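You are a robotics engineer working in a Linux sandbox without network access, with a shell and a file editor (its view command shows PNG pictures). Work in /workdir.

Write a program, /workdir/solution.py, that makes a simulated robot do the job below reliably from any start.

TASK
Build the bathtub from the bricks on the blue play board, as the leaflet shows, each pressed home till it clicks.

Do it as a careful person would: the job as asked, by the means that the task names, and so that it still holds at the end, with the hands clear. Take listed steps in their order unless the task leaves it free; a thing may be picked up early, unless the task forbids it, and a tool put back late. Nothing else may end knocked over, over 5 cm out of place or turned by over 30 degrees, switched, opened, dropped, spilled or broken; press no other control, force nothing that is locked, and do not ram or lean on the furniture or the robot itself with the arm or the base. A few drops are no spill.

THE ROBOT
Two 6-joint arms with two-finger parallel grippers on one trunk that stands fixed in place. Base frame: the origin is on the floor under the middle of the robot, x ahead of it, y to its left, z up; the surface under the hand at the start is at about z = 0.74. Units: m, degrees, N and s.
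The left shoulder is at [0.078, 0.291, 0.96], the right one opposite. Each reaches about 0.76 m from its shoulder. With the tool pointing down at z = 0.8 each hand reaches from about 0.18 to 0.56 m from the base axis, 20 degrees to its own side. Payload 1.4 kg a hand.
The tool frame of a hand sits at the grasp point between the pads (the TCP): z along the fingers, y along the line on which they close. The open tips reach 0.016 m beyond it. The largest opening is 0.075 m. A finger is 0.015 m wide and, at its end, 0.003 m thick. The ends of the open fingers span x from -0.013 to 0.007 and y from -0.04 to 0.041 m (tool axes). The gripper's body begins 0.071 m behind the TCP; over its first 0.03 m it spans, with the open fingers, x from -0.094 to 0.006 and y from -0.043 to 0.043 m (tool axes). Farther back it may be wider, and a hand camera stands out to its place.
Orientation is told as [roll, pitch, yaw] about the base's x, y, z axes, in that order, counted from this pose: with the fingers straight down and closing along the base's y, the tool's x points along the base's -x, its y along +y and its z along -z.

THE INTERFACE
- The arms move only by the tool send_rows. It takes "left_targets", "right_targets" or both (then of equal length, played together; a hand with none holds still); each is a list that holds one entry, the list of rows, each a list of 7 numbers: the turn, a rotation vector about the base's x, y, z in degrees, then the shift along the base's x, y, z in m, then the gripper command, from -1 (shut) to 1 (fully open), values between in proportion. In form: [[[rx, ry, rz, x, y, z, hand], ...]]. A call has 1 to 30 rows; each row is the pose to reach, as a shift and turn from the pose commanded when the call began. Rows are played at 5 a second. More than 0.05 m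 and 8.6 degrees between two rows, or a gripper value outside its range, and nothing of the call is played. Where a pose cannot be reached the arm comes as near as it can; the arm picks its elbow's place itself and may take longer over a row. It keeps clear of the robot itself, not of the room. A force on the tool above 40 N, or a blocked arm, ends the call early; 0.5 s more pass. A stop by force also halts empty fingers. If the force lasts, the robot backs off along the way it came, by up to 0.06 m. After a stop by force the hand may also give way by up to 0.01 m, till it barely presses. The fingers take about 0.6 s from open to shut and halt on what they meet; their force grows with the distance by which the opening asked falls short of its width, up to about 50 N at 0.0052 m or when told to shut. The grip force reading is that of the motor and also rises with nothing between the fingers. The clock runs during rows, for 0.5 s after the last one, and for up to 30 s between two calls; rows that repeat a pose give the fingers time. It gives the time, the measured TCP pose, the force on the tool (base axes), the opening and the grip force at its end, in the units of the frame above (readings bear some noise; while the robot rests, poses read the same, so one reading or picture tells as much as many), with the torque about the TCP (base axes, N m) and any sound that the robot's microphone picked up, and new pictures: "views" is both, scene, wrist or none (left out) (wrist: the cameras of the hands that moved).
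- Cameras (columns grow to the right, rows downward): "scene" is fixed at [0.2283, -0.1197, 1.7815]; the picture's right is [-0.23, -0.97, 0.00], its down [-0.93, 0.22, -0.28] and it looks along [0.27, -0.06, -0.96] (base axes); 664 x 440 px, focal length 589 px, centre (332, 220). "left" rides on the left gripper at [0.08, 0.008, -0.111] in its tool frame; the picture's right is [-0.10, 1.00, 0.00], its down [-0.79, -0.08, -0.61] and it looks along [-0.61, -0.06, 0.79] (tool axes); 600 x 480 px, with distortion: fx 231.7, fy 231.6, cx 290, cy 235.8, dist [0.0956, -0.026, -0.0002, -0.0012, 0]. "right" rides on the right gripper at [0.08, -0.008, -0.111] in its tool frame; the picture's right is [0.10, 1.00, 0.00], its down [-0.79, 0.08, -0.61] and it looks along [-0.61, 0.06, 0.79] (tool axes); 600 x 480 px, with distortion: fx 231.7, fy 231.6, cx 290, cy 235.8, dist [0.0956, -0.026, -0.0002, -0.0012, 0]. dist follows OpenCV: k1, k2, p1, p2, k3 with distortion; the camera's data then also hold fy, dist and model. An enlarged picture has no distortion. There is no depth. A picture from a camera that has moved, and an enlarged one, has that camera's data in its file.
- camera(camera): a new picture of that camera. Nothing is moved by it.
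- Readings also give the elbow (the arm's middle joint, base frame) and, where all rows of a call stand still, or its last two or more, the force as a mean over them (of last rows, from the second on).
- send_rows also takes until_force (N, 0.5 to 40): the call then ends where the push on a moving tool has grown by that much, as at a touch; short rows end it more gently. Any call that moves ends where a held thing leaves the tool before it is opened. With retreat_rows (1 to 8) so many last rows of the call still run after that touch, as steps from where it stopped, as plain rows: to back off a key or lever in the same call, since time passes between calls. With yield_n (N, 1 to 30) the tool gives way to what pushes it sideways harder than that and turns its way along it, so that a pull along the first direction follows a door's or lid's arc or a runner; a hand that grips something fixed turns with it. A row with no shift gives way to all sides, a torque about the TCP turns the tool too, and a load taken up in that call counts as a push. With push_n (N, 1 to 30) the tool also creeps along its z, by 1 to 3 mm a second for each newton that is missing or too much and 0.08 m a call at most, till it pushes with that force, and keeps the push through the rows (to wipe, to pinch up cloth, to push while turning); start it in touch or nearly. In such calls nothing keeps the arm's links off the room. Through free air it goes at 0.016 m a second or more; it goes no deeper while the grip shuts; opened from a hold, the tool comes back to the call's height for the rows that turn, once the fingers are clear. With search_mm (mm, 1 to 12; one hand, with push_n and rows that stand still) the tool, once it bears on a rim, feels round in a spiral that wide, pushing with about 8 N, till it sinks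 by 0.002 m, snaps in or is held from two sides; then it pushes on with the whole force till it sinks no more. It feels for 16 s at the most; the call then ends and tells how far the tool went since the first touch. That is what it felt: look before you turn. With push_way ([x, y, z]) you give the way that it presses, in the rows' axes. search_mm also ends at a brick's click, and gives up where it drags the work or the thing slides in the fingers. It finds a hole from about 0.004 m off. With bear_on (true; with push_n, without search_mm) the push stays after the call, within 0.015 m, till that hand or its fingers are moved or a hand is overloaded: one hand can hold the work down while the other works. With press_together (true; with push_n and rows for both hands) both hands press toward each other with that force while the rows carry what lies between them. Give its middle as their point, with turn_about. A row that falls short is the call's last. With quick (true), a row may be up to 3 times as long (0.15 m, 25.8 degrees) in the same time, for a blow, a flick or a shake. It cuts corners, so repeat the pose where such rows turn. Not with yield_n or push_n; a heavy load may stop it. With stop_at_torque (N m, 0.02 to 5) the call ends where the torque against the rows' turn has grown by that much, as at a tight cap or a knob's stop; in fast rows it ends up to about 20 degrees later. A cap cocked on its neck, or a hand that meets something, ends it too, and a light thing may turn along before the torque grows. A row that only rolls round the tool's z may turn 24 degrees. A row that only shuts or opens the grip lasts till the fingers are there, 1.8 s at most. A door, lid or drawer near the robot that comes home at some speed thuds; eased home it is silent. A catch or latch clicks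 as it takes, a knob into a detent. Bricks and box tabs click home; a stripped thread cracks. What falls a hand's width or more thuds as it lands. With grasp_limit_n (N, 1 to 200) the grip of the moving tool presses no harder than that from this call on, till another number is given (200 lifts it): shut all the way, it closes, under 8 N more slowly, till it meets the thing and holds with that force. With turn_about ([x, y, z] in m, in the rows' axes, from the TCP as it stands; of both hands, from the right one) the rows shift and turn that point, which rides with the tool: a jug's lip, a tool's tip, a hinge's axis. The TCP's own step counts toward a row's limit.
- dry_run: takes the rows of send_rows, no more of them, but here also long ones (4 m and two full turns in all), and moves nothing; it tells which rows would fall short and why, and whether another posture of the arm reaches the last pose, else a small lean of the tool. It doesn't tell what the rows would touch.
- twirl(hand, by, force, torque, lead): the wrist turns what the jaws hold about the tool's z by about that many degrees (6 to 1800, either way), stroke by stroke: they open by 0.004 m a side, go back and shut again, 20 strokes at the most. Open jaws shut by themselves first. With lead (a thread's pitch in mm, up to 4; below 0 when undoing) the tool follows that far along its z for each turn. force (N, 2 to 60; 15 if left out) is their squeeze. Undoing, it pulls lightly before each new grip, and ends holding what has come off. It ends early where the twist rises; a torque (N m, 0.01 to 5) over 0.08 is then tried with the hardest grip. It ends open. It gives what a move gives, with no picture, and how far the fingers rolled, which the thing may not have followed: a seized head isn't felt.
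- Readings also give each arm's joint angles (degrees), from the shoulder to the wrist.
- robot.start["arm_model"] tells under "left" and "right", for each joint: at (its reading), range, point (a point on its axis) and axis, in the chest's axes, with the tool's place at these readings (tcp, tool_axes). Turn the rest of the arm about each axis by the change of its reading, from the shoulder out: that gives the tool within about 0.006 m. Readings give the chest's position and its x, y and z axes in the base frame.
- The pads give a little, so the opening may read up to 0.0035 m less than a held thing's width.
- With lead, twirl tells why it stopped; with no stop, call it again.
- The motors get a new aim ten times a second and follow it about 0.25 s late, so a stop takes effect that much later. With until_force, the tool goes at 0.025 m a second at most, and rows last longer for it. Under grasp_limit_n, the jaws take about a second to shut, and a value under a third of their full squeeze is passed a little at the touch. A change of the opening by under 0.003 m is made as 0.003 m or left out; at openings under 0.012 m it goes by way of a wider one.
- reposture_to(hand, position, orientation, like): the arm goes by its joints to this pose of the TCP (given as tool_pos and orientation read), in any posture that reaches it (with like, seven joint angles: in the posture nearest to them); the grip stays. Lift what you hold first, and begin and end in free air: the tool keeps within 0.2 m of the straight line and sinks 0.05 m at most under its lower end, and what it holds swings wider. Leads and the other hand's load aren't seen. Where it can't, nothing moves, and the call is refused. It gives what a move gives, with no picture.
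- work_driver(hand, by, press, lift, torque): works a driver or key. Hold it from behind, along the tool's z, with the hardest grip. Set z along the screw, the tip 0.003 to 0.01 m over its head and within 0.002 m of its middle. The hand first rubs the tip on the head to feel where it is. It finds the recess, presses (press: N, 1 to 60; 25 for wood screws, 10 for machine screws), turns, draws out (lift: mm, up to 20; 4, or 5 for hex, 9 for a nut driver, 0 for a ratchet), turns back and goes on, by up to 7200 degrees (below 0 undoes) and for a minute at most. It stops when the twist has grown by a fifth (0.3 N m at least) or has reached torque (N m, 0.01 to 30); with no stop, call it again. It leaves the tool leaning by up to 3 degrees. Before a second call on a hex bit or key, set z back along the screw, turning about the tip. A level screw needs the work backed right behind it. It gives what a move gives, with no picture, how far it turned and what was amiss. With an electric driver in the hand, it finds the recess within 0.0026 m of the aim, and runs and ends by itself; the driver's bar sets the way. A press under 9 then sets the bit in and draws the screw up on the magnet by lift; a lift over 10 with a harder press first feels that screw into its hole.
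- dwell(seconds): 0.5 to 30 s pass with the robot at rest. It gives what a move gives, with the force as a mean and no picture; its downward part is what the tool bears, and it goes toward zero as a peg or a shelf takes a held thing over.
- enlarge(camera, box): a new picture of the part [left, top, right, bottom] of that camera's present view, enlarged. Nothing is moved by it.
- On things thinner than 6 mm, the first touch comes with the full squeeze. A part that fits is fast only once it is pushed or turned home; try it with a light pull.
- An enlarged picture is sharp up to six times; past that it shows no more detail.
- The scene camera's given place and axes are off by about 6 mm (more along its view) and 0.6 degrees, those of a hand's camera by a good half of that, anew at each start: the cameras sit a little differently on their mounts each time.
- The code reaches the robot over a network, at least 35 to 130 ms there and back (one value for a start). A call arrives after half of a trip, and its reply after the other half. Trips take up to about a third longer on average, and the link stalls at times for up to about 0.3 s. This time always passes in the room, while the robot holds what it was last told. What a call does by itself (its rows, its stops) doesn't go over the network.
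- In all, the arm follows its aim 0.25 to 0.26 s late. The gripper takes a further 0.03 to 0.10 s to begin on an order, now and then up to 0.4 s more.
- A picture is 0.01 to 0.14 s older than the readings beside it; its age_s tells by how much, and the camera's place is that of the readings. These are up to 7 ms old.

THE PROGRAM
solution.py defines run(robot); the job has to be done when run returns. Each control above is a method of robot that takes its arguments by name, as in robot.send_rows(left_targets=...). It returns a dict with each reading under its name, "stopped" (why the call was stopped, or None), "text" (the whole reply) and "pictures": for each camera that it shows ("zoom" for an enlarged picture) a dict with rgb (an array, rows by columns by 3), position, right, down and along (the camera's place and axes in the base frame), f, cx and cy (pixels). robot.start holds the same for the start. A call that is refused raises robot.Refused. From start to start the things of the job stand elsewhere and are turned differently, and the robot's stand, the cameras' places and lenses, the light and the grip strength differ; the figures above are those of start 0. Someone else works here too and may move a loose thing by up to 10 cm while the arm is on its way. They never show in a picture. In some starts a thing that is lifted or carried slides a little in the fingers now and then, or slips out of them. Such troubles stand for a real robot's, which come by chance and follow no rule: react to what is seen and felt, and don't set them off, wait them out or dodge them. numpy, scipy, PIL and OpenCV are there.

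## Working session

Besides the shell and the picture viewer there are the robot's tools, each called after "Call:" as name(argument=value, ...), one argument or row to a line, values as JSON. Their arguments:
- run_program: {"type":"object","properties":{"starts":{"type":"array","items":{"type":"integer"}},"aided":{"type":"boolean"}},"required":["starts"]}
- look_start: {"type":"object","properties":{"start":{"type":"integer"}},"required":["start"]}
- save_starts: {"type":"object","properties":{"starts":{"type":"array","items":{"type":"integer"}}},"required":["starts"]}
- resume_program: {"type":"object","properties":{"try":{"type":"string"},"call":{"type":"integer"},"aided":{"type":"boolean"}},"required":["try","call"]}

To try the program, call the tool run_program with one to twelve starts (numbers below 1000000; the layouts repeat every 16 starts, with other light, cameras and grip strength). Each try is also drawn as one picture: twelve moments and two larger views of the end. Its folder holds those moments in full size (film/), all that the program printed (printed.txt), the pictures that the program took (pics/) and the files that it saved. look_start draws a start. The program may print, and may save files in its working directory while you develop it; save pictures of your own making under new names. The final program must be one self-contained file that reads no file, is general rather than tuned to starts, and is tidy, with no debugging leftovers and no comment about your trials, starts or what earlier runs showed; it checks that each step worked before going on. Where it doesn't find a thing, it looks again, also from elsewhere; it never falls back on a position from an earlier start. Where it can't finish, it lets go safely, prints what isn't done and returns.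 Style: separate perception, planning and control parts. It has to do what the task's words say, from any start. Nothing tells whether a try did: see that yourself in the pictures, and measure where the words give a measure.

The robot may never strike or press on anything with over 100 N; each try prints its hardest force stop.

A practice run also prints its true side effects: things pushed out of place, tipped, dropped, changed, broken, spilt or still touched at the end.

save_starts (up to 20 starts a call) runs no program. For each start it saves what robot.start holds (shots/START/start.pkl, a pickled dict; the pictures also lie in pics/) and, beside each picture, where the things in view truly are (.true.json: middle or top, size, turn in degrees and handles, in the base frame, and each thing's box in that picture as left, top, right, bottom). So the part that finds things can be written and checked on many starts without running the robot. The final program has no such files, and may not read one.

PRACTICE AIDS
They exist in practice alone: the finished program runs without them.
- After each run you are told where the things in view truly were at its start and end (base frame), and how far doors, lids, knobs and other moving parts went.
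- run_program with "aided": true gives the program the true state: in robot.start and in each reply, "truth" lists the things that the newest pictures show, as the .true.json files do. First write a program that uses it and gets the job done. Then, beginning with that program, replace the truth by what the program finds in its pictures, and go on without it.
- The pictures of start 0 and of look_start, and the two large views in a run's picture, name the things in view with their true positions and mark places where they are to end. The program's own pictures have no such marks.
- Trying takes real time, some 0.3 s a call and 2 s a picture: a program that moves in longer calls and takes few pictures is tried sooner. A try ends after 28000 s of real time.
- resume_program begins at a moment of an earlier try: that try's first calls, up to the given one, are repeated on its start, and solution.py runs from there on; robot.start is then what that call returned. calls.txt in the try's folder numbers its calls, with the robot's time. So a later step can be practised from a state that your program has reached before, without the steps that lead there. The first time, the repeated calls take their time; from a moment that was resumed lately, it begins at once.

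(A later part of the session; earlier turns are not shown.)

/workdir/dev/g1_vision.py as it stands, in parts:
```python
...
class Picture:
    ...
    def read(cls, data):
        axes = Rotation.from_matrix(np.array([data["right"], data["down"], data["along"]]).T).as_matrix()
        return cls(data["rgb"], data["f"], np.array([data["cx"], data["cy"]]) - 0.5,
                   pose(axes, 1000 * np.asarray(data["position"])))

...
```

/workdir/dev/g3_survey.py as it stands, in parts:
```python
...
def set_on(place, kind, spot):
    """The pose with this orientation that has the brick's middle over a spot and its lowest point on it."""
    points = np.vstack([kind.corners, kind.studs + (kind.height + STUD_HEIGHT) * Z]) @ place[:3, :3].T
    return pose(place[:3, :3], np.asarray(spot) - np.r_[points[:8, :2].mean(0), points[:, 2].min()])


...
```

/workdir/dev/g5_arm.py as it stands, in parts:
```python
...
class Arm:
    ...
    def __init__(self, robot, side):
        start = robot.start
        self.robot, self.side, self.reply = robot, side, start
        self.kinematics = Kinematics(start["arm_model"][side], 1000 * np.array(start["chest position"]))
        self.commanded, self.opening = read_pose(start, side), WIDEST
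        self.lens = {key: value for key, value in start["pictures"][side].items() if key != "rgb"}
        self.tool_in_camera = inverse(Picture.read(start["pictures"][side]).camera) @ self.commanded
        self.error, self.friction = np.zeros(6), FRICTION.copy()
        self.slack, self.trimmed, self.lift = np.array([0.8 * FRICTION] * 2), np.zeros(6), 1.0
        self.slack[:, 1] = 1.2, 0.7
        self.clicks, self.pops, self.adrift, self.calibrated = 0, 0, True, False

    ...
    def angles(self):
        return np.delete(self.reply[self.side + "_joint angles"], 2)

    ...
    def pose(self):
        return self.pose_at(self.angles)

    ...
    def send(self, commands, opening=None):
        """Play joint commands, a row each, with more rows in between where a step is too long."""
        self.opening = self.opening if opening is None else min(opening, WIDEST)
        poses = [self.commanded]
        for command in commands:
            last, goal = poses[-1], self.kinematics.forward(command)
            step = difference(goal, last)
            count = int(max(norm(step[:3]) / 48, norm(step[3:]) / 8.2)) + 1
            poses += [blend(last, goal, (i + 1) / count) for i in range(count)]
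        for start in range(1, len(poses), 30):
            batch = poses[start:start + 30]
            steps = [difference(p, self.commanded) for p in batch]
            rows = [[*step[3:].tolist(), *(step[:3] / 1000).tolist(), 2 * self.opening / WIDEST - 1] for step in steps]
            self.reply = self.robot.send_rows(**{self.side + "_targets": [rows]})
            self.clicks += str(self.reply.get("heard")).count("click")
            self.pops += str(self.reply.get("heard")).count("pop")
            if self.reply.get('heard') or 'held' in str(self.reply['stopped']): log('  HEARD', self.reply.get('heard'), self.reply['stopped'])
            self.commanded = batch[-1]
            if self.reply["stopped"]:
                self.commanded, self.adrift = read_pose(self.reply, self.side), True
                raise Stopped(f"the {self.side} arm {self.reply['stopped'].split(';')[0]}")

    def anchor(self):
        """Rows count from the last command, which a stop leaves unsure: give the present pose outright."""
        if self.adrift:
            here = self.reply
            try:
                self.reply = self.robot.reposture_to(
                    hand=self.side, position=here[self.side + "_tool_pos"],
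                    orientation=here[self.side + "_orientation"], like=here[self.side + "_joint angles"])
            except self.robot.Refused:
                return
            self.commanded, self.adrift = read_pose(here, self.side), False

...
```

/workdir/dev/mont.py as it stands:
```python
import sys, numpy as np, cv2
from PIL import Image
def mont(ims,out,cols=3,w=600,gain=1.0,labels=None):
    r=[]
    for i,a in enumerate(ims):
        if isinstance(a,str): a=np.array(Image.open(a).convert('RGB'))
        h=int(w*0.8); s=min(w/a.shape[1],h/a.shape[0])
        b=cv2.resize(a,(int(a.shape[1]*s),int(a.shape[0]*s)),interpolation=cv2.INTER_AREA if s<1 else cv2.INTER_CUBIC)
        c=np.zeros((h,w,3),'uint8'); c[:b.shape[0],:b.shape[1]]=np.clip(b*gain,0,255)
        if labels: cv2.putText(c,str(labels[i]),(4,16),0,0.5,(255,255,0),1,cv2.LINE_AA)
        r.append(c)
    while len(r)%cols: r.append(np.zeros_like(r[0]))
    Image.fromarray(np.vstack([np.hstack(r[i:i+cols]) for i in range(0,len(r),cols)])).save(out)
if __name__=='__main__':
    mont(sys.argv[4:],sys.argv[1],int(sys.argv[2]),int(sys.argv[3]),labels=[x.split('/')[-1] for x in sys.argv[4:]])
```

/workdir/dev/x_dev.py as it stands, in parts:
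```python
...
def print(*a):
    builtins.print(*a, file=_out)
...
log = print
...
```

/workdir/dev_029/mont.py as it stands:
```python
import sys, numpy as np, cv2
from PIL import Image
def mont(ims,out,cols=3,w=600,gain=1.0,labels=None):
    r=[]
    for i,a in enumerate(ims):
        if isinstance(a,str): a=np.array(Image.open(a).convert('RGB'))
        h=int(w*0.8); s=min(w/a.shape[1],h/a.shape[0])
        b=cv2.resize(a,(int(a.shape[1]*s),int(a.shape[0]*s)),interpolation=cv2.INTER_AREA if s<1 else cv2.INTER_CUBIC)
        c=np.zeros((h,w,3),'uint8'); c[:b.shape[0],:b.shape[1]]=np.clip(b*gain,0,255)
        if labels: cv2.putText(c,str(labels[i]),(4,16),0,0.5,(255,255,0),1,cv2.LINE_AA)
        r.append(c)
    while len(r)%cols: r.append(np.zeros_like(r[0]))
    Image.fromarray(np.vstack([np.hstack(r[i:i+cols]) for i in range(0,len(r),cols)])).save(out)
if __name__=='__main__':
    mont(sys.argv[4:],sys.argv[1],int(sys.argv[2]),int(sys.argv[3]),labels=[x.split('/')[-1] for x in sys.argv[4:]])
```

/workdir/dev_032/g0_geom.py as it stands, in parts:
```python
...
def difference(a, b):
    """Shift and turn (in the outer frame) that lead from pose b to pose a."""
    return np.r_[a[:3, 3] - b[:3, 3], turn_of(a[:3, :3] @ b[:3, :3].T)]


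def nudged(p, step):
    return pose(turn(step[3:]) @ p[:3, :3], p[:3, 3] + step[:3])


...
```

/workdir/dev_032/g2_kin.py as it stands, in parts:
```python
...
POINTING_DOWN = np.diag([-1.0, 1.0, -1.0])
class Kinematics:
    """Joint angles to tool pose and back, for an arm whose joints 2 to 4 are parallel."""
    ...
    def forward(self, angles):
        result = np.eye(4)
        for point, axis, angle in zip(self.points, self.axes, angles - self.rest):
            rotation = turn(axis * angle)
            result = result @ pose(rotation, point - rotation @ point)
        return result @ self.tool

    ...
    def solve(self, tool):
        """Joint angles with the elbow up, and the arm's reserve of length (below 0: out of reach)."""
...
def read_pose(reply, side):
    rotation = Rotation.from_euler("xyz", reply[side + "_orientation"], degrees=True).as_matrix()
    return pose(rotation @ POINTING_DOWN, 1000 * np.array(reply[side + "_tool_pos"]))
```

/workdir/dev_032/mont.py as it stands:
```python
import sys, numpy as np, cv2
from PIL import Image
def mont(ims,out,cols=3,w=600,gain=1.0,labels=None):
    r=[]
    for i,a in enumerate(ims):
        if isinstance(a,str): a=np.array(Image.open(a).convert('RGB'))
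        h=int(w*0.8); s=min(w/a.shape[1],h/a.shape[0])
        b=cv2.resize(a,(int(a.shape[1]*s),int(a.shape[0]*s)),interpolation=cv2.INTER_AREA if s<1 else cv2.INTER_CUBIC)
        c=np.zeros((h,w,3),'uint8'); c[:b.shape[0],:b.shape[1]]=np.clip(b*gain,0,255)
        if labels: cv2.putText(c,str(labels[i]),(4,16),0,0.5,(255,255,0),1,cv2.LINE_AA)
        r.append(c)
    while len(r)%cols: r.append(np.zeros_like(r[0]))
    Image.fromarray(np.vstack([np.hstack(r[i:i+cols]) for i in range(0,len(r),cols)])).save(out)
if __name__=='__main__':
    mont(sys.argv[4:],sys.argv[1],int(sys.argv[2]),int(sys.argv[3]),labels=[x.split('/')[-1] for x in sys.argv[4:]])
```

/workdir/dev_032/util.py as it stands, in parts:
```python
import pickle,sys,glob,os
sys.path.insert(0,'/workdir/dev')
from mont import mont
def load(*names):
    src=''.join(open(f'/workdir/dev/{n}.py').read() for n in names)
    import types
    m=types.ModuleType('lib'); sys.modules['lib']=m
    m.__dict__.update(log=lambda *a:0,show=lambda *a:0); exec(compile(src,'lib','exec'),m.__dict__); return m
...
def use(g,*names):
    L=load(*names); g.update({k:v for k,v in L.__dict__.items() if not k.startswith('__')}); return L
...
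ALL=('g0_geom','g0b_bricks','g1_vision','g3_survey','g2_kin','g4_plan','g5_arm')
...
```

```bash
cat > /tmp/b/t6.py <<'E'
import sys; sys.path.insert(0,'/workdir/dev')
from util import *
L=use(globals(),*ALL)
run=sys.argv[1]; side='right'
st=pickle.load(open(f'/workdir/runs/{run}/start.pkl','rb')); log=pickle.load(open(f'/workdir/runs/{run}/log.pkl','rb'))
K=Kinematics(st['arm_model'][side],1000*np.array(st['chest position'])); cmd=read_pose(st,side); W=[]; M=[]
for i,(n,kw,r) in enumerate(log):
    if n=='reposture_to' and kw['hand']==side:
        print(i,'reposture',difference(read_pose(r,side),cmd)[:3],r['text'][:100].replace('\n',' ')); cmd=pose(Rotation.from_euler("xyz", kw['orientation'], degrees=True).as_matrix()@POINTING_DOWN,1000*np.array(kw['position']))
    if n=='send_rows' and side+'_targets' in kw:
        row=np.array(kw[side+'_targets'][0][-1]); cmd=nudged(cmd,np.r_[1000*row[3:6],row[:3]])
        q=np.delete(r[side+'_joint angles'],2)
        if r['stopped']: print(i,r['stopped'][:150]); cmd=read_pose(r,side); continue
        extra=[l for l in r['text'].split('\n') if ':' not in l[:22]]
        if 'short' in r['text'] or 'could' in r['text']: print(i,r['text'][:200].replace('\n',' '))
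        W.append(K.solve(cmd)[0]-q); M.append(difference(K.forward(q),read_pose(r,side)))
        if len(W)==40: print(i,'cmd-q',np.median(W,0),'model',np.mean(M,0)[:3]); W=[]; M=[]
E
python /tmp/b/t6.py 034_start48 | cut -c1-220; echo; python /tmp/b/t6.py 034_start59 | cut -c1-220 | head
```

```text
0 reposture [0.1 0.1 0. ] time: 0.8 left_tool_pos: [0.3119, 0.1195, 0.9925] left_orientation: [-0.6, -0.1, 0.0] left_ft_force:
111 cmd-q [-0.    0.57  0.01 -0.11 -0.   -0.  ] model [-0.03 -0.07  0.11]
113 stopped in row 6 (right hand): the force on the tool passed its limit at 40 N (the readings are from after the stop); the commanded pose is now the me
118 reposture [ -7.03  -0.62 -19.08] time: 149.7 left_tool_pos: [0.3125, 0.3937, 0.9323] left_orientation: [0.8, -1.1, 20.0] left_ft_forc
197 cmd-q [ 0.12  0.29  0.16 -0.27 -0.    0.42] model [-0.01 -0.03  0.09]
270 cmd-q [ 0.2  -0.56  1.29 -0.77 -0.    0.49] model [ 0.03 -0.03  0.08]
374 cmd-q [ 0.14 -0.5   1.02 -0.77  0.06  0.48] model [-0.12 -0.05  0.05]
464 cmd-q [ 0.1  -0.14  0.82 -0.45 -0.    0.48] model [ 0.03 -0.07  0.13]
534 cmd-q [ 0.29 -0.24  0.86 -0.54 -0.02  0.5 ] model [ 0.02 -0.07  0.09]
641 cmd-q [ 0.19 -0.18  1.15 -0.72  0.    0.42] model [-0.03 -0.07  0.05]
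739 cmd-q [ 0.22 -0.63  1.42 -0.61 -0.1   0.59] model [-0.02 -0.07  0.02]
817 cmd-q [ 0.1   0.07  1.19 -0.87 -0.01  0.43] model [-0.01 -0.12  0.06]
819 time: 964.4 left_tool_pos: [0.3157, 0.3941, 0.9387] left_orientation: [2.2, -1.2, 20.5] left_ft_force: [0.1, -1.3, -0.2] left_torque: [-0.01, 0.0, -0.02] left_gripper_width: 0.0273 left_grip_force: 0.
890 cmd-q [ 0.05 -0.35  1.14  0.18 -0.61  0.5 ] model [ 0.02 -0.03  0.16]
962 cmd-q [-0.31 -0.77  2.   -1.62 -1.75  0.09] model [-0.02 -0.09  0.05]
1036 cmd-q [-0.1  -0.05  0.84 -0.16 -1.44  0.2 ] model [-0.01 -0.09  0.13]

0 reposture [0.1 0.1 0. ] time: 0.8 left_tool_pos: [0.3362, 0.2064, 0.9639] left_orientation: [-0.6, -0.4, -0.1] left_ft_force
128 cmd-q [ 0.    0.34  0.   -0.11 -0.    0.  ] model [ 0.06 -0.04 -0.04]
214 cmd-q [ 0.    0.63 -0.   -0.   -0.    0.  ] model [ 0.04 -0.12 -0.  ]
280 cmd-q [ 0.07  0.74 -0.   -0.07 -0.    0.  ] model [ 0.03 -0.1   0.03]
397 cmd-q [-0.03  0.69 -0.   -0.04  0.   -0.  ] model [ 0.04 -0.11 -0.01]
484 cmd-q [ 0.    0.68 -0.   -0.07 -0.01  0.  ] model [ 0.05 -0.12  0.02]
574 cmd-q [ 0.    0.89  0.   -0.22 -0.    0.  ] model [ 0.07 -0.06  0.01]
661 cmd-q [ 0.07  0.38  0.   -0.04 -0.    0.  ] model [ 0.07 -0.09 -0.01]
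746 cmd-q [ 0.    0.78 -0.1  -0.16  0.    0.  ] model [ 0.08 -0.12 -0.  ]
```

```bash
cat > /tmp/b/t7.py <<'E'
import sys; sys.path.insert(0,'/workdir/dev')
from util import *
log=pickle.load(open(f'/workdir/runs/{sys.argv[1]}/log.pkl','rb')); side=sys.argv[4] if len(sys.argv)>4 else 'right'
for i in range(int(sys.argv[2]),int(sys.argv[3])):
    n,kw,r=log[i]
    if n=='enlarge': continue
    rows=kw.get(side+'_targets',[[None]])[0]
    extra=[l for l in r['text'].split('\n') if not l.startswith(('left_','right_','time','chest'))]
    print(i,n,len(rows),np.array(rows[-1])*[1,1,1,1e3,1e3,1e3,1] if rows[-1] else {k:v for k,v in kw.items() if k in('position','orientation')},'->',1000*np.array(r[side+'_tool_pos']),r[side+'_orientation'],r[side+'_ft_force'],' | '.join(extra)[:330])
E
python /tmp/b/t7.py 034_start48 111 121; python /tmp/b/t7.py 034_start48 819 820;  for s in 54 56 57; do python /tmp/b/t6.py 034_start$s | cut -c1-75 | sed -n '2,$p' | grep -A3 stopped; done
```

```text
111 send_rows 8 [ 0.48 -0.6  -0.01  2.1   1.33  6.86 -1.  ] -> [ 485.1 -247.5  782.1] [0.5, -0.6, -0.7] [-3.3, -0.6, 0.5] right joints allow a turn about the tool's z of: [110.0, -130.0]
113 send_rows 10 [-0.23  0.4  -0.22 -1.03 -1.04 -0.99 -1.  ] -> [ 486.4 -247.4  776.3] [0.4, -0.5, -0.6] [-0.1, 0.6, 2.9] right joints allow a turn about the tool's z of: [110.0, -130.0] | heard: click | stops so far: 1, the hardest at 40 N | stopped in row 6 (right hand): the force on the tool passed its limit at 40 N (the readings are from after the stop); the commanded pose is now the measured one
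114 send_rows 1 [-0.05  0.03 -0.01 -0.41 -0.26  2.07 -1.  ] -> [ 486.8 -247.5  776.7] [0.4, -0.6, -0.6] [1.1, 1.0, 3.5] right joints allow a turn about the tool's z of: [110.0, -130.0] | stops so far: 1, the hardest at 40 N
116 send_rows 3 [ 0.02 -0.2   0.    0.9   0.1   1.05 -0.07] -> [ 484.9 -248.1  774.1] [0.4, -0.4, -0.6] [0.1, 0.0, 0.8] right joints allow a turn about the tool's z of: [110.0, -130.0] | stops so far: 1, the hardest at 40 N
117 send_rows 4 [ 0.09 -0.85 -0.    1.74  0.18 31.46 -0.07] -> [ 481.1 -248.7  792.3] [0.3, 0.3, -0.7] [-0.3, -0.1, -0.5] right joints allow a turn about the tool's z of: [110.0, -130.0] | stops so far: 1, the hardest at 40 N
118 reposture_to 1 {'position': [0.4811, -0.2487, 0.7923], 'orientation': [0.3, 0.3, -0.7]} -> [ 481.6 -248.   791.8] [0.3, 0.1, -0.6] [2.0, 0.2, 0.2] stops so far: 1, the hardest at 40 N
119 send_rows 4 [ 0.08 -1.12  0.09  2.95  0.83 47.49 -0.07] -> [ 480.9 -248.4  830.7] [0.3, 0.2, -0.6] [-0.2, 0.1, -0.6] right joints allow a turn about the tool's z of: [110.0, -130.0] | stops so far: 1, the hardest at 40 N
120 send_rows 20 [   1.      0.63  -87.66  -27.96 -158.56  -44.39    0.16] -> [ 458.1 -407.6  801.7] [1.4, -0.5, -87.8] [-0.1, 0.5, 0.1] right joints allow a turn about the tool's z of: [50.0, -190.0] | stops so far: 1, the hardest at 40 N
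819 send_rows 3 [ -0.06   0.42  -0.51   1.36   3.26 -12.91  -1.  ] -> [ 553.  -264.5  836.1] [-0.1, -3.7, 6.0] [-0.4, 0.0, -0.4] right hand out of reach, approached as far as the arm can: row 2 (row 2: joint 4 at its end (1 is at the shoulder); short by 0.007 m and 2.0 degrees) | right joints allow a turn about the tool's z of: [120.0, -120.0] | stops so far: 1, the hardest at 40 N
104 stopped in row 5 (right hand): the force on the tool passed its limit a
109 reposture [ -2.65  -0.41 -11.96] time: 162.5 left_tool_pos: [0.3116, 0.
131 cmd-q [ 0.    0.23 -0.    0.01 -0.    0.  ] model [ 0.09 -0.12 -0.2 ]
220 cmd-q [ 0.04  0.21  0.01 -0.   -0.02  0.  ] model [-0.04 -0.08 -0.29]
250 stopped in row 4 (right hand): the force on the tool passed its limit a
255 reposture [ -2.58  -0.24 -12.37] time: 365.0 left_tool_pos: [0.3116, 0.
288 cmd-q [ 0.04  0.15 -0.   -0.02 -0.    0.  ] model [ 0.02 -0.06 -0.26]
292 stopped in row 7 (right hand): the arm was blocked; the commanded pose 
301 stopped in row 6 (right hand): the arm was blocked; the commanded pose 
312 reposture [ -1.34   0.11 -17.5 ] time: 431.0 left_tool_pos: [0.3116, 0.
358 cmd-q [ 0.01  0.34 -0.27  0.1  -0.    0.  ] model [-0.09 -0.11 -0.24]
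446 cmd-q [ 0.    0.59 -0.08  0.05 -0.    0.  ] model [-0.05 -0.08 -0.28]
79 stopped in row 7 (right hand): the arm was blocked; the commanded pose i
86 stopped in row 6 (right hand): the arm was blocked; the commanded pose i
93 stopped in row 6 (right hand): the arm was blocked; the commanded pose i
98 cmd-q [-0.01  0.33 -0.02  0.   -0.   -0.01] model [ 0.11  0.12 -0.1 ]
102 reposture [ -6.21  -0.67 -20.39] time: 130.9 left_tool_pos: [0.3118, 0.
227 cmd-q [-0.01  0.43 -0.01 -0.06  0.   -0.01] model [ 0.02  0.17 -0.14]
252 stopped in row 4 (right hand): the force on the tool passed its limit a
257 reposture [ -2.95  -0.64 -12.92] time: 320.9 left_tool_pos: [0.308, 0.3
297 cmd-q [-0.01  0.32  0.04 -0.08 -0.   -0.01] model [ 0.1   0.18 -0.04]
362 cmd-q [-0.01  0.38  0.01 -0.    0.   -0.01] model [ 0.08  0.19 -0.07]
651 stopped in row 6 (right hand): the force on the tool passed its limit a
656 reposture [ -2.11  -0.25 -13.99] time: 804.2 left_tool_pos: [0.3105, 0.
685 cmd-q [ 0.    0.41 -0.13  0.   -0.    0.  ] model [ 0.05 -0.13  0.  ]
```

```bash
cat > /tmp/b/t8.py <<'E'
import sys; sys.path.insert(0,'/workdir/dev')
from util import *
L=use(globals(),*ALL)
run=sys.argv[1]; side='right'
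st=pickle.load(open(f'/workdir/runs/{run}/start.pkl','rb')); log=pickle.load(open(f'/workdir/runs/{run}/log.pkl','rb'))
K=Kinematics(st['arm_model'][side],1000*np.array(st['chest position'])); cmd=read_pose(st,side); q0=K.rest
for i,(n,kw,r) in enumerate(log):
    if n=='reposture_to' and kw['hand']==side:
        cmd=pose(Rotation.from_euler("xyz", kw['orientation'], degrees=True).as_matrix()@POINTING_DOWN,1000*np.array(kw['position'])); q0=np.delete(r[side+'_joint angles'],2)
        if int(sys.argv[2])<=i<int(sys.argv[3]): print(i,'repost',K.solve(cmd)[0]-q0, np.array(kw['like']), r[side+'_joint angles'])
    if n=='send_rows' and side+'_targets' in kw:
        row=np.array(kw[side+'_targets'][0][-1]); cmd=nudged(cmd,np.r_[1000*row[3:6],row[:3]])
        q=np.delete(r[side+'_joint angles'],2)
        if r['stopped']: cmd=read_pose(r,side)
        if int(sys.argv[2])<=i<int(sys.argv[3]): print(i,len(kw[side+'_targets'][0]),'cmd-q',K.solve(cmd)[0]-q,'dq',(q-q0).round(1),'reach' in r['text'])
        q0=q
E
python /tmp/b/t8.py 034_start48 100 150 | sed -E 's/ +/ /g'
```

```text
100 3 cmd-q [-0.01 0.01 -0.01 0.01 -0.1 -0.01] dq [0. 0. 0. 0. 0.1 0. ] False
102 4 cmd-q [-0.01 -1.01 -0.05 0.01 -0. -0.01] dq [ 0. -2.7 -1.8 4.6 0. 0. ] False
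103 16 cmd-q [-0.15 1.18 -0.22 0.03 -0.18 -0.26] dq [-28.9 7. -18.9 11.6 0.4 -64.5] False
105 4 cmd-q [-0.1 0.79 0.49 -0.47 0.41 -0.15] dq [ 0.1 3.1 1.3 -3.8 0.4 0.1] False
107 4 cmd-q [-0.02 1.3 0.73 -1.59 0.11 -0.19] dq [ 0. 0.6 0.2 -0.4 -0.1 -0.2] False
109 5 cmd-q [-0.1 1.6 -0.21 -0.13 0.1 -0. ] dq [ 0.1 -0.1 0.2 -0.4 -0.1 0. ] False
111 8 cmd-q [-0.01 0.67 -0.19 -0.15 -0.31 0.1 ] dq [-0.1 0.1 -0.2 0.4 0. -0.1] False
113 10 cmd-q [ 0.01 0.03 -0.16 0.1 -0.04 0.01] dq [ 0. 1. -0.5 -0.4 0.1 0. ] False
114 1 cmd-q [-0. -0.14 -0.06 0.39 -0. -0. ] dq [ 0. -0.1 -0.1 0. 0. 0. ] False
116 3 cmd-q [-0. -0.23 -0.76 0.8 -0. -0. ] dq [ 0. 0. 0.6 -0.4 0. 0. ] False
117 4 cmd-q [ 0.1 -1.52 -1.74 1.61 -0. -0. ] dq [-0.1 -1.9 -0.7 3.2 0. 0. ] False
118 repost [-0.08 0.01 -0.14 0.2 -0.04 0.01] [ 6.1 53.2 0. 70.3 56.6 89.7 6.8] [6.2, 53.3, 0.0, 70.4, 56.5, 89.7, 6.8]
119 4 cmd-q [-0. -0.83 -0.78 0.65 -0. -0. ] dq [ 0. -3.1 -3.5 6.5 0. 0. ] False
120 20 cmd-q [-0.1 1.04 -0.03 -0.01 -0.36 0.37] dq [-27. -8.3 21.8 -15.1 0.2 60.2] False
122 4 cmd-q [-0.17 0.93 0.23 -0.14 -0.03 -0.1 ] dq [-0.1 2.5 -0.3 -2.2 0. -0.3] False
124 6 cmd-q [ 0.18 1.3 0.39 -0.77 0.13 0.36] dq [ 0.2 2.5 1.2 -3.6 0. 0.1] False
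126 3 cmd-q [ 0.1 0.01 0.09 -0.29 0.1 0.1 ] dq [-0.1 0. -0.1 0.3 -0.1 -0.1] False
128 4 cmd-q [ 0.08 -0.65 -0.92 0.63 -0. -0.02] dq [-0.1 -3.2 -0.8 3.9 0. 0. ] False
129 30 cmd-q [ 0.29 0.53 -0.39 0.1 0.37 -0.35] dq [ 31.9 -2.9 -4.8 8.1 1. -116. ] False
130 10 cmd-q [ 0.26 0.55 0.91 -0.74 0.35 -0.31] dq [ 6.3 2.5 1.7 -4.4 0.2 -22.8] False
132 2 cmd-q [ 0.14 0.65 0.45 -0.43 -0.37 -0.37] dq [ 0.2 0.6 0.7 -1.4 -1.1 0. ] False
134 3 cmd-q [ 0.06 1.31 0.77 -1.36 -0.52 -0.31] dq [-0.1 0.3 0.4 -0.8 0. -0.1] False
136 5 cmd-q [-0. 1.3 0.01 -0.04 -0. -0.2 ] dq [ 0. 0.1 0. -0.2 0. 0.2] False
138 8 cmd-q [ 0.33 0.09 0.1 0.28 -0.23 0.14] dq [-0.3 0.4 0. -0.2 0. -0.1] False
140 3 cmd-q [-0. -0. 0.01 -0. -0.1 -0. ] dq [0. 0. 0. 0. 0.1 0. ] False
141 4 cmd-q [-0. -0.66 -0.69 0.39 -0. -0. ] dq [ 0. -2.7 -1.8 4.5 0. 0. ] False
142 24 cmd-q [-0.08 -0.91 0.76 0.13 -0.23 0.45] dq [-42.6 -33. 20.8 12.2 -0.9 71.6] False
```

```bash
cd /workdir/runs; grep -E "PICK|DONE|Looking|UNS|DOWN|ANEW|CAUGHT|FREE|HEARD.*(pop|thud)|fit (brown|blue 1x1)" 034_start49/out.txt | sed -n '/DONE 11/,$p' | cut -c1-125 | sed -E 's/ +/ /g; s/ (plate|brick)//; s/([0-9]\.[0-9])[0-9]/\1/g' | grep -v "fit brown 1x4 0.[6-9]" | head -90
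```

```text
DONE 11 unclicked 0 t 680.6 call 538 rt 4237
PICK brown 1x4 left at [510.9 170.8 743.2 ] tilt 0 tool z [-0. -0. -1.] t 479.5
UNSTRADDLED
PICK brown 1x4 left at [514.9 145.4 743.2 ] tilt 0 tool z [-0. 0. -1.] t 706.9
UNSTRADDLED
PICK brown 1x4 left at [517.6 144.6 743.2 ] tilt 0 tool z [-0. 0. -1.] t 728.0
UNSTRADDLED
PICK brown 1x4 left at [521.3 143.7 743.2 ] tilt 0 tool z [ 0. 0. -1.] t 748.9
DOWN brown 1x4 [ 4.0 -2.0 -8.7 1.2 1.7 -0.4] t 766.0
PICK brown 1x4 right at [391.7 -42.9 743.2 ] tilt 0 tool z [ 0. -0. -1.] t 684.2
[309] fit brown 1x4 0.1/0.0 197 NOCOLOUR
[310] fit brown 1x4 0.2/0.0 175 NOCOLOUR
Looking again, because the brown 1x4 is not where it was.
PICK brown 1x4 left at [414.8 81.8 743.2 ] tilt 0 tool z [-0. 0. -1.] t 773.0
[312] fit brown 1x4 0.5/0.5 32 NOCOLOUR
[313] fit brown 1x4 0.4/0.4 32 
Looking again, because the brown 1x4 is not where it was.
PICK brown 1x4 left at [414.5 88.7 743.2 ] tilt 0 tool z [ 0. 0. -1.] t 813.4
[315] fit brown 1x4 0.4/0.2 56 NOCOLOUR
[316] fit brown 1x4 0.5/0.3 69 NOCOLOUR
Looking again, because the brown 1x4 is not where it was.
PICK brown 1x4 left at [414.2 87.5 743.2 ] tilt 0 tool z [ 0. -0. -1.] t 843.1
[318] fit brown 1x4 0.4/0.3 66 NOCOLOUR
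[319] fit brown 1x4 0.4/0.3 76 NOCOLOUR
Looking again, because the brown 1x4 is not where it was.
PICK brown 1x4 left at [414.3 88. 743.2 ] tilt 0 tool z [ 0. 0. -1.] t 872.9
[321] fit brown 1x4 0.4/0.3 69 NOCOLOUR
[322] fit brown 1x4 0.5/0.4 73 NOCOLOUR
Looking again, because the brown 1x4 is not where it was.
PICK brown 1x4 left at [414.7 88.2 743.2 ] tilt 0 tool z [ 0. 0. -1.] t 902.6
[324] fit brown 1x4 0.4/0.3 44 NOCOLOUR
[325] fit brown 1x4 0.3/0.3 37 NOCOLOUR
Looking again, because the brown 1x4 is not where it was.
PICK brown 1x4 left at [414.9 88.4 743.2 ] tilt 0 tool z [-0. -0. -1.] t 932.2
[327] fit brown 1x4 0.3/0.2 71 NOCOLOUR
[328] fit brown 1x4 0.4/0.3 72 NOCOLOUR
Looking again, because the brown 1x4 is not where it was.
PICK brown 1x4 left at [415.4 87.4 743.2 ] tilt 0 tool z [ 0.0 -0.0 -1. ] t 962.1
[330] fit brown 1x4 0.4/0.3 50 NOCOLOUR
[331] fit brown 1x4 0.5/0.5 57 NOCOLOUR
Looking again, because the brown 1x4 is not where it was.
PICK brown 1x4 left at [414.8 87.0 743.2 ] tilt 0 tool z [ 0.0 -0.0 -1. ] t 992.0
Looking again, because the brown 1x4 is not where it was.
PICK brown 1x4 right at [415.6 85.9 743.2 ] tilt 0 tool z [ 0. -0. -1.] t 1030.1
UNSTRADDLED
PICK brown 1x4 right at [422.0 72.2 743.2 ] tilt 0 tool z [-0. -0. -1.] t 1059.0
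DONE 12 unclicked 0 t 1097.6 call 782 rt 5701
PICK purple 1x2 right at [ 544.6 -355.8 756.6 ] tilt 0 tool z [ 0. -0. -1.] t 1097.6
DONE 13 unclicked 0 t 1134.1 call 816 rt 5868
PICK grey 1x2 right at [461.7 -0.6 756.6 ] tilt 0 tool z [ 0. 0. -1.] t 1134.1
DONE 14 unclicked 0 t 1169.2 call 842 rt 5997
PICK blue 1x1 round left at [573.2 136. 749.6] tilt 0 tool z [ 0.1 -0.1 -0.9] t 1021.8
[405] fit blue 1x1 round 0.3/0.3 25 NOCOLOUR
[406] fit blue 1x1 round 0.3/0.3 21 NOCOLOUR
Looking again, because the blue 1x1 round is not where it was.
PICK blue 1x1 round left at [574.9 113.2 749.6 ] tilt 0 tool z [ 0.1 -0.2 -0.9] t 1186.9
[408] fit blue 1x1 round 0.2/0.2 27 NOCOLOUR
[409] fit blue 1x1 round 0.2/0.2 25 NOCOLOUR
Looking again, because the blue 1x1 round is not where it was.
PICK blue 1x1 round left at [635.6 112.2 749.6 ] tilt 0 tool z [ 0.3 -0.3 -0.8] t 1204.5
[412] fit blue 1x1 round 0.6/0.6 92 
[413] fit blue 1x1 round 0.7/0.7 38 
[414] fit blue 1x1 round 0.4/0.4 32 NOCOLOUR
[415] fit blue 1x1 round 0.7/0.7 18 NOCOLOUR
Looking again, because the blue 1x1 round is not where it was.
Looking again, because the left arm stopped in row 5 (left hand): the force on the tool passed its limit at 40 N (the reading
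PICK blue 1x1 round left at [647.7 88.6 756.6 ] tilt 0 tool z [ 0.5 -0.2 -0.8] t 1258.9
[419] fit blue 1x1 round 0.8/0.8 94 
[421] fit blue 1x1 round 0.6/0.6 94 
[422] fit blue 1x1 round 0.6/0.6 94 
DOWN blue 1x1 round [ 5.1 -5.8 1.1 -1.3 -1.0 0.0] t 1278.0
[425] fit blue 1x1 round 0.6/0.6 92 NOCOLOUR
[426] fit blue 1x1 round 0.7/0.7 92 
PICK blue 1x1 round right at [396.3 -65.2 749.6 ] tilt 0 tool z [-0. 0. -1.] t 1253.3
[427] fit blue 1x1 round 0.7/0.7 80 
[428] fit blue 1x1 round 0.7/0.7 99 
[429] fit blue 1x1 round 0.6/0.6 99 
Looking again, because the green 6x10 is not where it was.
DOWN blue 1x1 round [-3.0 1.0 -5.5 0.4 0.7 0.0] t 1311.7
[434] fit blue 1x1 round 0.7/0.7 99 
PICK blue 1x1 round right at [ 395.4 -301.9 749.6 ] tilt 0 tool z [-0. 0. -1.] t 1322.0
[436] fit blue 1x1 round 0.8/0.8 98 
[437] fit blue 1x1 round 0.7/0.7 99 
[438] fit blue 1x1 round 0.6/0.6 99 
[439] fit blue 1x1 round 0.6/0.6 99 
[440] fit blue 1x1 round 0.6/0.6 99 
Looking again, because the green 6x10 is not where it was.
DOWN blue 1x1 round [-1.1 1.1 0.7 0.1 0.4 -0.2] t 1359.7
[445] fit blue 1x1 round 0.8/0.8 99 
PICK blue 1x1 round right at [ 393.4 -256.3 749.6 ] tilt 0 tool z [-0. 0. -1.] t 1368.5
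```

```bash
cd /workdir/dev; wc -l *.py; cat mk.sh; cat g5_arm.py
```

```text
    93 g0_geom.py
   102 g0b_bricks.py
   394 g1_vision.py
    89 g2_kin.py
   588 g3_survey.py
   509 g4_plan.py
   229 g5_arm.py
   469 g6_build.py
    22 kin0.py
    15 mont.py
    14 plot.py
     8 rec.py
    44 replay.py
    27 util.py
    21 x_arm0.py
    43 x_arm1.py
   594 x_base.py
    49 x_dev.py
    88 x_tail.py
  3398 total
#!/bin/bash
cd /workdir/dev; cat g0_geom.py g0b_bricks.py g1_vision.py g3_survey.py g2_kin.py g4_plan.py g5_arm.py $(ls g6_*.py 2>/dev/null) "$@" > /workdir/solution.py; python -m py_compile /workdir/solution.py


# =============================================================================
# Control: one arm with its gripper and its camera
# =============================================================================

FRICTION = np.array([0.24, 0.84, 0.52, 0.38, 0.4, 0.34])
STIFFNESS = np.array([80.0, 80.0, 80.0, 10.0, 10.0, 10.0])
TRIMMING = [1, 3, 4, 5]
SPRING_BACK = 2.5


class Setback(Exception):
    """A step did not go as planned, and the table has to be looked at again."""


class Stopped(Setback):
    """The robot ended a move by itself, as it does when something holds the tool back."""


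class Arm:
    """Moves by joint angles, allowing for friction and for the error of its readings."""

    def __init__(self, robot, side):
        start = robot.start
        self.robot, self.side, self.reply = robot, side, start
        self.kinematics = Kinematics(start["arm_model"][side], 1000 * np.array(start["chest position"]))
        self.commanded, self.opening = read_pose(start, side), WIDEST
        self.lens = {key: value for key, value in start["pictures"][side].items() if key != "rgb"}
        self.tool_in_camera = inverse(Picture.read(start["pictures"][side]).camera) @ self.commanded
        self.error, self.friction = np.zeros(6), FRICTION.copy()
        self.slack, self.trimmed, self.lift = np.array([0.8 * FRICTION] * 2), np.zeros(6), 1.0
        self.slack[:, 1] = 1.2, 0.7
        self.clicks, self.pops, self.adrift, self.calibrated = 0, 0, True, False

    @property
    def angles(self):
        return np.delete(self.reply[self.side + "_joint angles"], 2)

    @property
    def width(self):
        return 1000 * self.reply[self.side + "_gripper_width"]

    @property
    def pose(self):
        return self.pose_at(self.angles)

    @property
    def camera(self):
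        return self.pose @ inverse(self.tool_in_camera)

    def _error_at(self, tool):
        return (self.error.reshape(2, 3) @ turn(self.kinematics.bearing(tool) * Z).T).ravel()

    def pose_at(self, angles):
        read = self.kinematics.forward(angles)
        return nudged(read, self._error_at(read))

    def angles_for(self, tool):
        return self.kinematics.solve(nudged(tool, -self._error_at(tool)))[0]

    def margin(self, tool):
        return self.kinematics.margin(nudged(tool, -self._error_at(tool)))

    def correct(self, tool):
        """Take this as the true pose of the tool."""
        read = self.kinematics.forward(self.angles)
        self.error = (difference(tool, read).reshape(2, 3) @ turn(self.kinematics.bearing(read) * Z)).ravel()

    def send(self, commands, opening=None):
        """Play joint commands, a row each, with more rows in between where a step is too long."""
        self.opening = self.opening if opening is None else min(opening, WIDEST)
        poses = [self.commanded]
        for command in commands:
            last, goal = poses[-1], self.kinematics.forward(command)
            step = difference(goal, last)
            count = int(max(norm(step[:3]) / 48, norm(step[3:]) / 8.2)) + 1
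            poses += [blend(last, goal, (i + 1) / count) for i in range(count)]
        for start in range(1, len(poses), 30):
            batch = poses[start:start + 30]
            steps = [difference(p, self.commanded) for p in batch]
            rows = [[*step[3:].tolist(), *(step[:3] / 1000).tolist(), 2 * self.opening / WIDEST - 1] for step in steps]
            self.reply = self.robot.send_rows(**{self.side + "_targets": [rows]})
            self.clicks += str(self.reply.get("heard")).count("click")
            self.pops += str(self.reply.get("heard")).count("pop")
            if self.reply.get('heard') or 'held' in str(self.reply['stopped']): log('  HEARD', self.reply.get('heard'), self.reply['stopped'])
            self.commanded = batch[-1]
            if self.reply["stopped"]:
                self.commanded, self.adrift = read_pose(self.reply, self.side), True
                raise Stopped(f"the {self.side} arm {self.reply['stopped'].split(';')[0]}")

    def anchor(self):
        """Rows count from the last command, which a stop leaves unsure: give the present pose outright."""
        if self.adrift:
            here = self.reply
            try:
                self.reply = self.robot.reposture_to(
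                    hand=self.side, position=here[self.side + "_tool_pos"],
                    orientation=here[self.side + "_orientation"], like=here[self.side + "_joint angles"])
            except self.robot.Refused:
                return
            self.commanded, self.adrift = read_pose(here, self.side), False

    def follow(self, path, opening=None, free=True):
        """Run through joint angles. In free air, learn the joints' friction; else a stop just means a touch."""
        steps = np.diff([self.angles, *path], axis=0)
        commands, way = [], np.zeros(6)
        for angles, step in zip(path, steps):
            way = np.where(np.abs(step) > 0.03, np.sign(step), way)
            commands.append(angles + self.friction * way)
        if not free:
            return self.push(commands + commands[-1:], opening)
        self.send(commands + commands[-1:], opening)
        if not self.adrift and path[-1][2] > 45:
            short = np.clip(path[-1] - self.angles, -0.5, 0.5) * (np.abs(steps[-3:].sum(0)) > 0.8)
            self.friction = np.clip(self.friction + 0.2 * way * short, 0.5 * FRICTION, 2 * FRICTION)

    def push(self, commands, opening=None):
        """Play commands against something that bears the tool; after a stop, the arm springs back a little."""
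        try:
            self.send(commands, opening)
        except Stopped as e:
            log('  push stopped', str(e)[30:90])
            self.commanded = shift(0, 0, -SPRING_BACK) @ self.commanded
            self.rest(rows=1)

    def glide(self, *goals, pace=12.0, opening=None, free=True):
        """Move the tool along straight lines, by pace millimetres a row."""
        path, last = [], self.pose
        for goal in goals:
            path += [self.angles_for(p) for p in straight(last, goal, pace)]
            last = goal
        self.follow(path, opening, free)

    def rest(self, opening=None, rows=2):
        """Stop pushing, and then set the fingers."""
        self.send([self.angles] * rows, opening)

    def lower(self, goal, depth=25):
        """Go down to a pose and on, by so much at most, till something bears the tool."""
        last = np.inf
        for extra in range(4, depth, 6):
            self.glide(shift(0, 0, -extra) @ goal, pace=7, free=False)
            height = self.pose[2, 3]
            if height > goal[2, 3] - extra + 7 or height > last - 2.5:
                break
            last = height
        self.rest(rows=1)

    def trim(self, point, error, again, landing):
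        """Mend a small error (x, y, z, yaw) at a point by kicks that overcome the joints' friction.

        With landing, the tool hops: the shoulder lifts it a little and sets it down again.
        With again, the error is what the last trim left, and the kicks are tuned by it."""
        angles, tool = self.angles, self.pose
        local = shift(*apply(inverse(tool), point))
        effects = np.array([difference(self.pose_at(angles + step) @ local, tool @ local)[[0, 1, 2, 5]]
                            for step in np.eye(6)[TRIMMING]]).T
        change = np.zeros(6)
        change[TRIMMING] = np.linalg.solve(effects, -np.asarray(error))
        if again:
            self._tune(change, landing)
        drop, change[1] = change[1], change[1] * (not landing)
        way = np.sign(change) * (np.abs(change) > 0.05)
        self.trimmed = change * np.abs(way)
        kick = angles + way * (self.slack[(way > 0) * 1, range(6)] + np.minimum(np.abs(change), 0.6)) + self.trimmed
        hold, shoulder = angles + self.trimmed, np.eye(6)[1]
        if landing:
            up, down = -(self.friction[1] + self.lift) * shoulder, (self.friction[1] + max(drop, 0)) * shoulder
            self.push([angles + up, kick + up, kick + up, hold + down, hold + down + 0.6 * shoulder])
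        else:
            self.push([kick, kick, hold])

    def _tune(self, left, landing):
        way = np.sign(self.trimmed)
        if landing and np.abs(left - self.trimmed)[3:5].max() < 0.035:
            self.lift = min(self.lift + 0.2, 2.5)
            return
        self.lift -= 0.03 * landing
        for joint in np.flatnonzero(way):
            index = int(way[joint] > 0), joint
            self.slack[index] = np.clip(self.slack[index] + np.clip(0.6 * way[joint] * left[joint], -0.15, 0.15),
                                        0, 2.5 * FRICTION[joint])

    def press(self, point, force, righting=(0, 0, 0)):
        """Press straight down through a point for a moment, while the tool turns about it by righting."""
        angles, tool, pivot = self.angles, self.pose, shift(*point)
        change = self.angles_for(pivot @ pose(turn(righting)) @ inverse(pivot) @ tool) - self.angles_for(tool)
        change += self.friction * np.clip(change / 0.2, -1, 1) * [1, 0, 0, 0, 1, 1]
        bend = np.degrees(self.kinematics.torques(angles, point, -force * Z) / STIFFNESS)
        self.push([angles + change + share * bend for share in (0.3, 0.6, 0.85, 1, 1, 1, 0.5, 0.05)])
        log('press', force, 'right', np.array(righting), 'dq', self.angles - angles, self.reply.get('heard'))

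    def picture(self, points, border=0.0):
        """An enlarged picture that shows these points of the room and a border around them, the gripper masked."""
        camera = self.camera
        points = apply(inverse(camera), np.vstack([points + border * way for way in (X, -X, Y, -Y)]))
        flat = np.clip(points[:, :2] / np.maximum(points[:, 2:], 20), -1.3, 1.3)
        square = (flat ** 2).sum(1, keepdims=True)
        k1, k2 = self.lens["dist"][:2]
        pixels = self.lens["f"] * flat * (1 + k1 * square + k2 * square ** 2) + [self.lens["cx"], self.lens["cy"]]
        size = np.array(self.robot.start["pictures"][self.side]["rgb"].shape[1::-1])
        half = np.minimum(size / 2, size / 2 * max(1 / 6, (np.ptp(pixels, axis=0) / size).max()))
        middle = np.clip((pixels.min(0) + pixels.max(0)) / 2, half, size - half)
        box = np.r_[middle - half, middle + half].round().astype(int).tolist()
        picture = Picture.read(self.robot.enlarge(camera=self.side, box=box)["pictures"]["zoom"])
        picture.camera = camera
        picture.blocked = gripper_mask(picture, self.tool_in_camera, self.width)
        return picture

    def calibrate(self):
        """Find out how the camera sits on the gripper, from the look of the fingers."""
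        shots = []
        for opening in (WIDEST, 22.0):
            self.rest(opening)
            picture = self.picture(apply(self.pose, list(product((-25, 15), (-62, 62), (-35, 25)))))
            picture.blocked[:] = 0
            shots.append((picture, self.width))
        score, tool = locate_fingers(shots, self.tool_in_camera)
        if score > 0.5:
            self.tool_in_camera, self.calibrated = tool, True

    def top_view(self):
        """The table under the camera as seen from straight above."""
        foot = self.camera[:3, 3] * [1, 1, 0] + STUD_LEVEL * Z
        frame = pose(turn(self.kinematics.bearing(self.pose) * Z), foot)
        tiles = [self.picture(apply(frame, list(product(outward, across, [0]))))
                 for outward in ((-125, 90), (80, 295)) for across in ((-185, 5), (-5, 185))]
        return top_view(tiles, self.camera)
```

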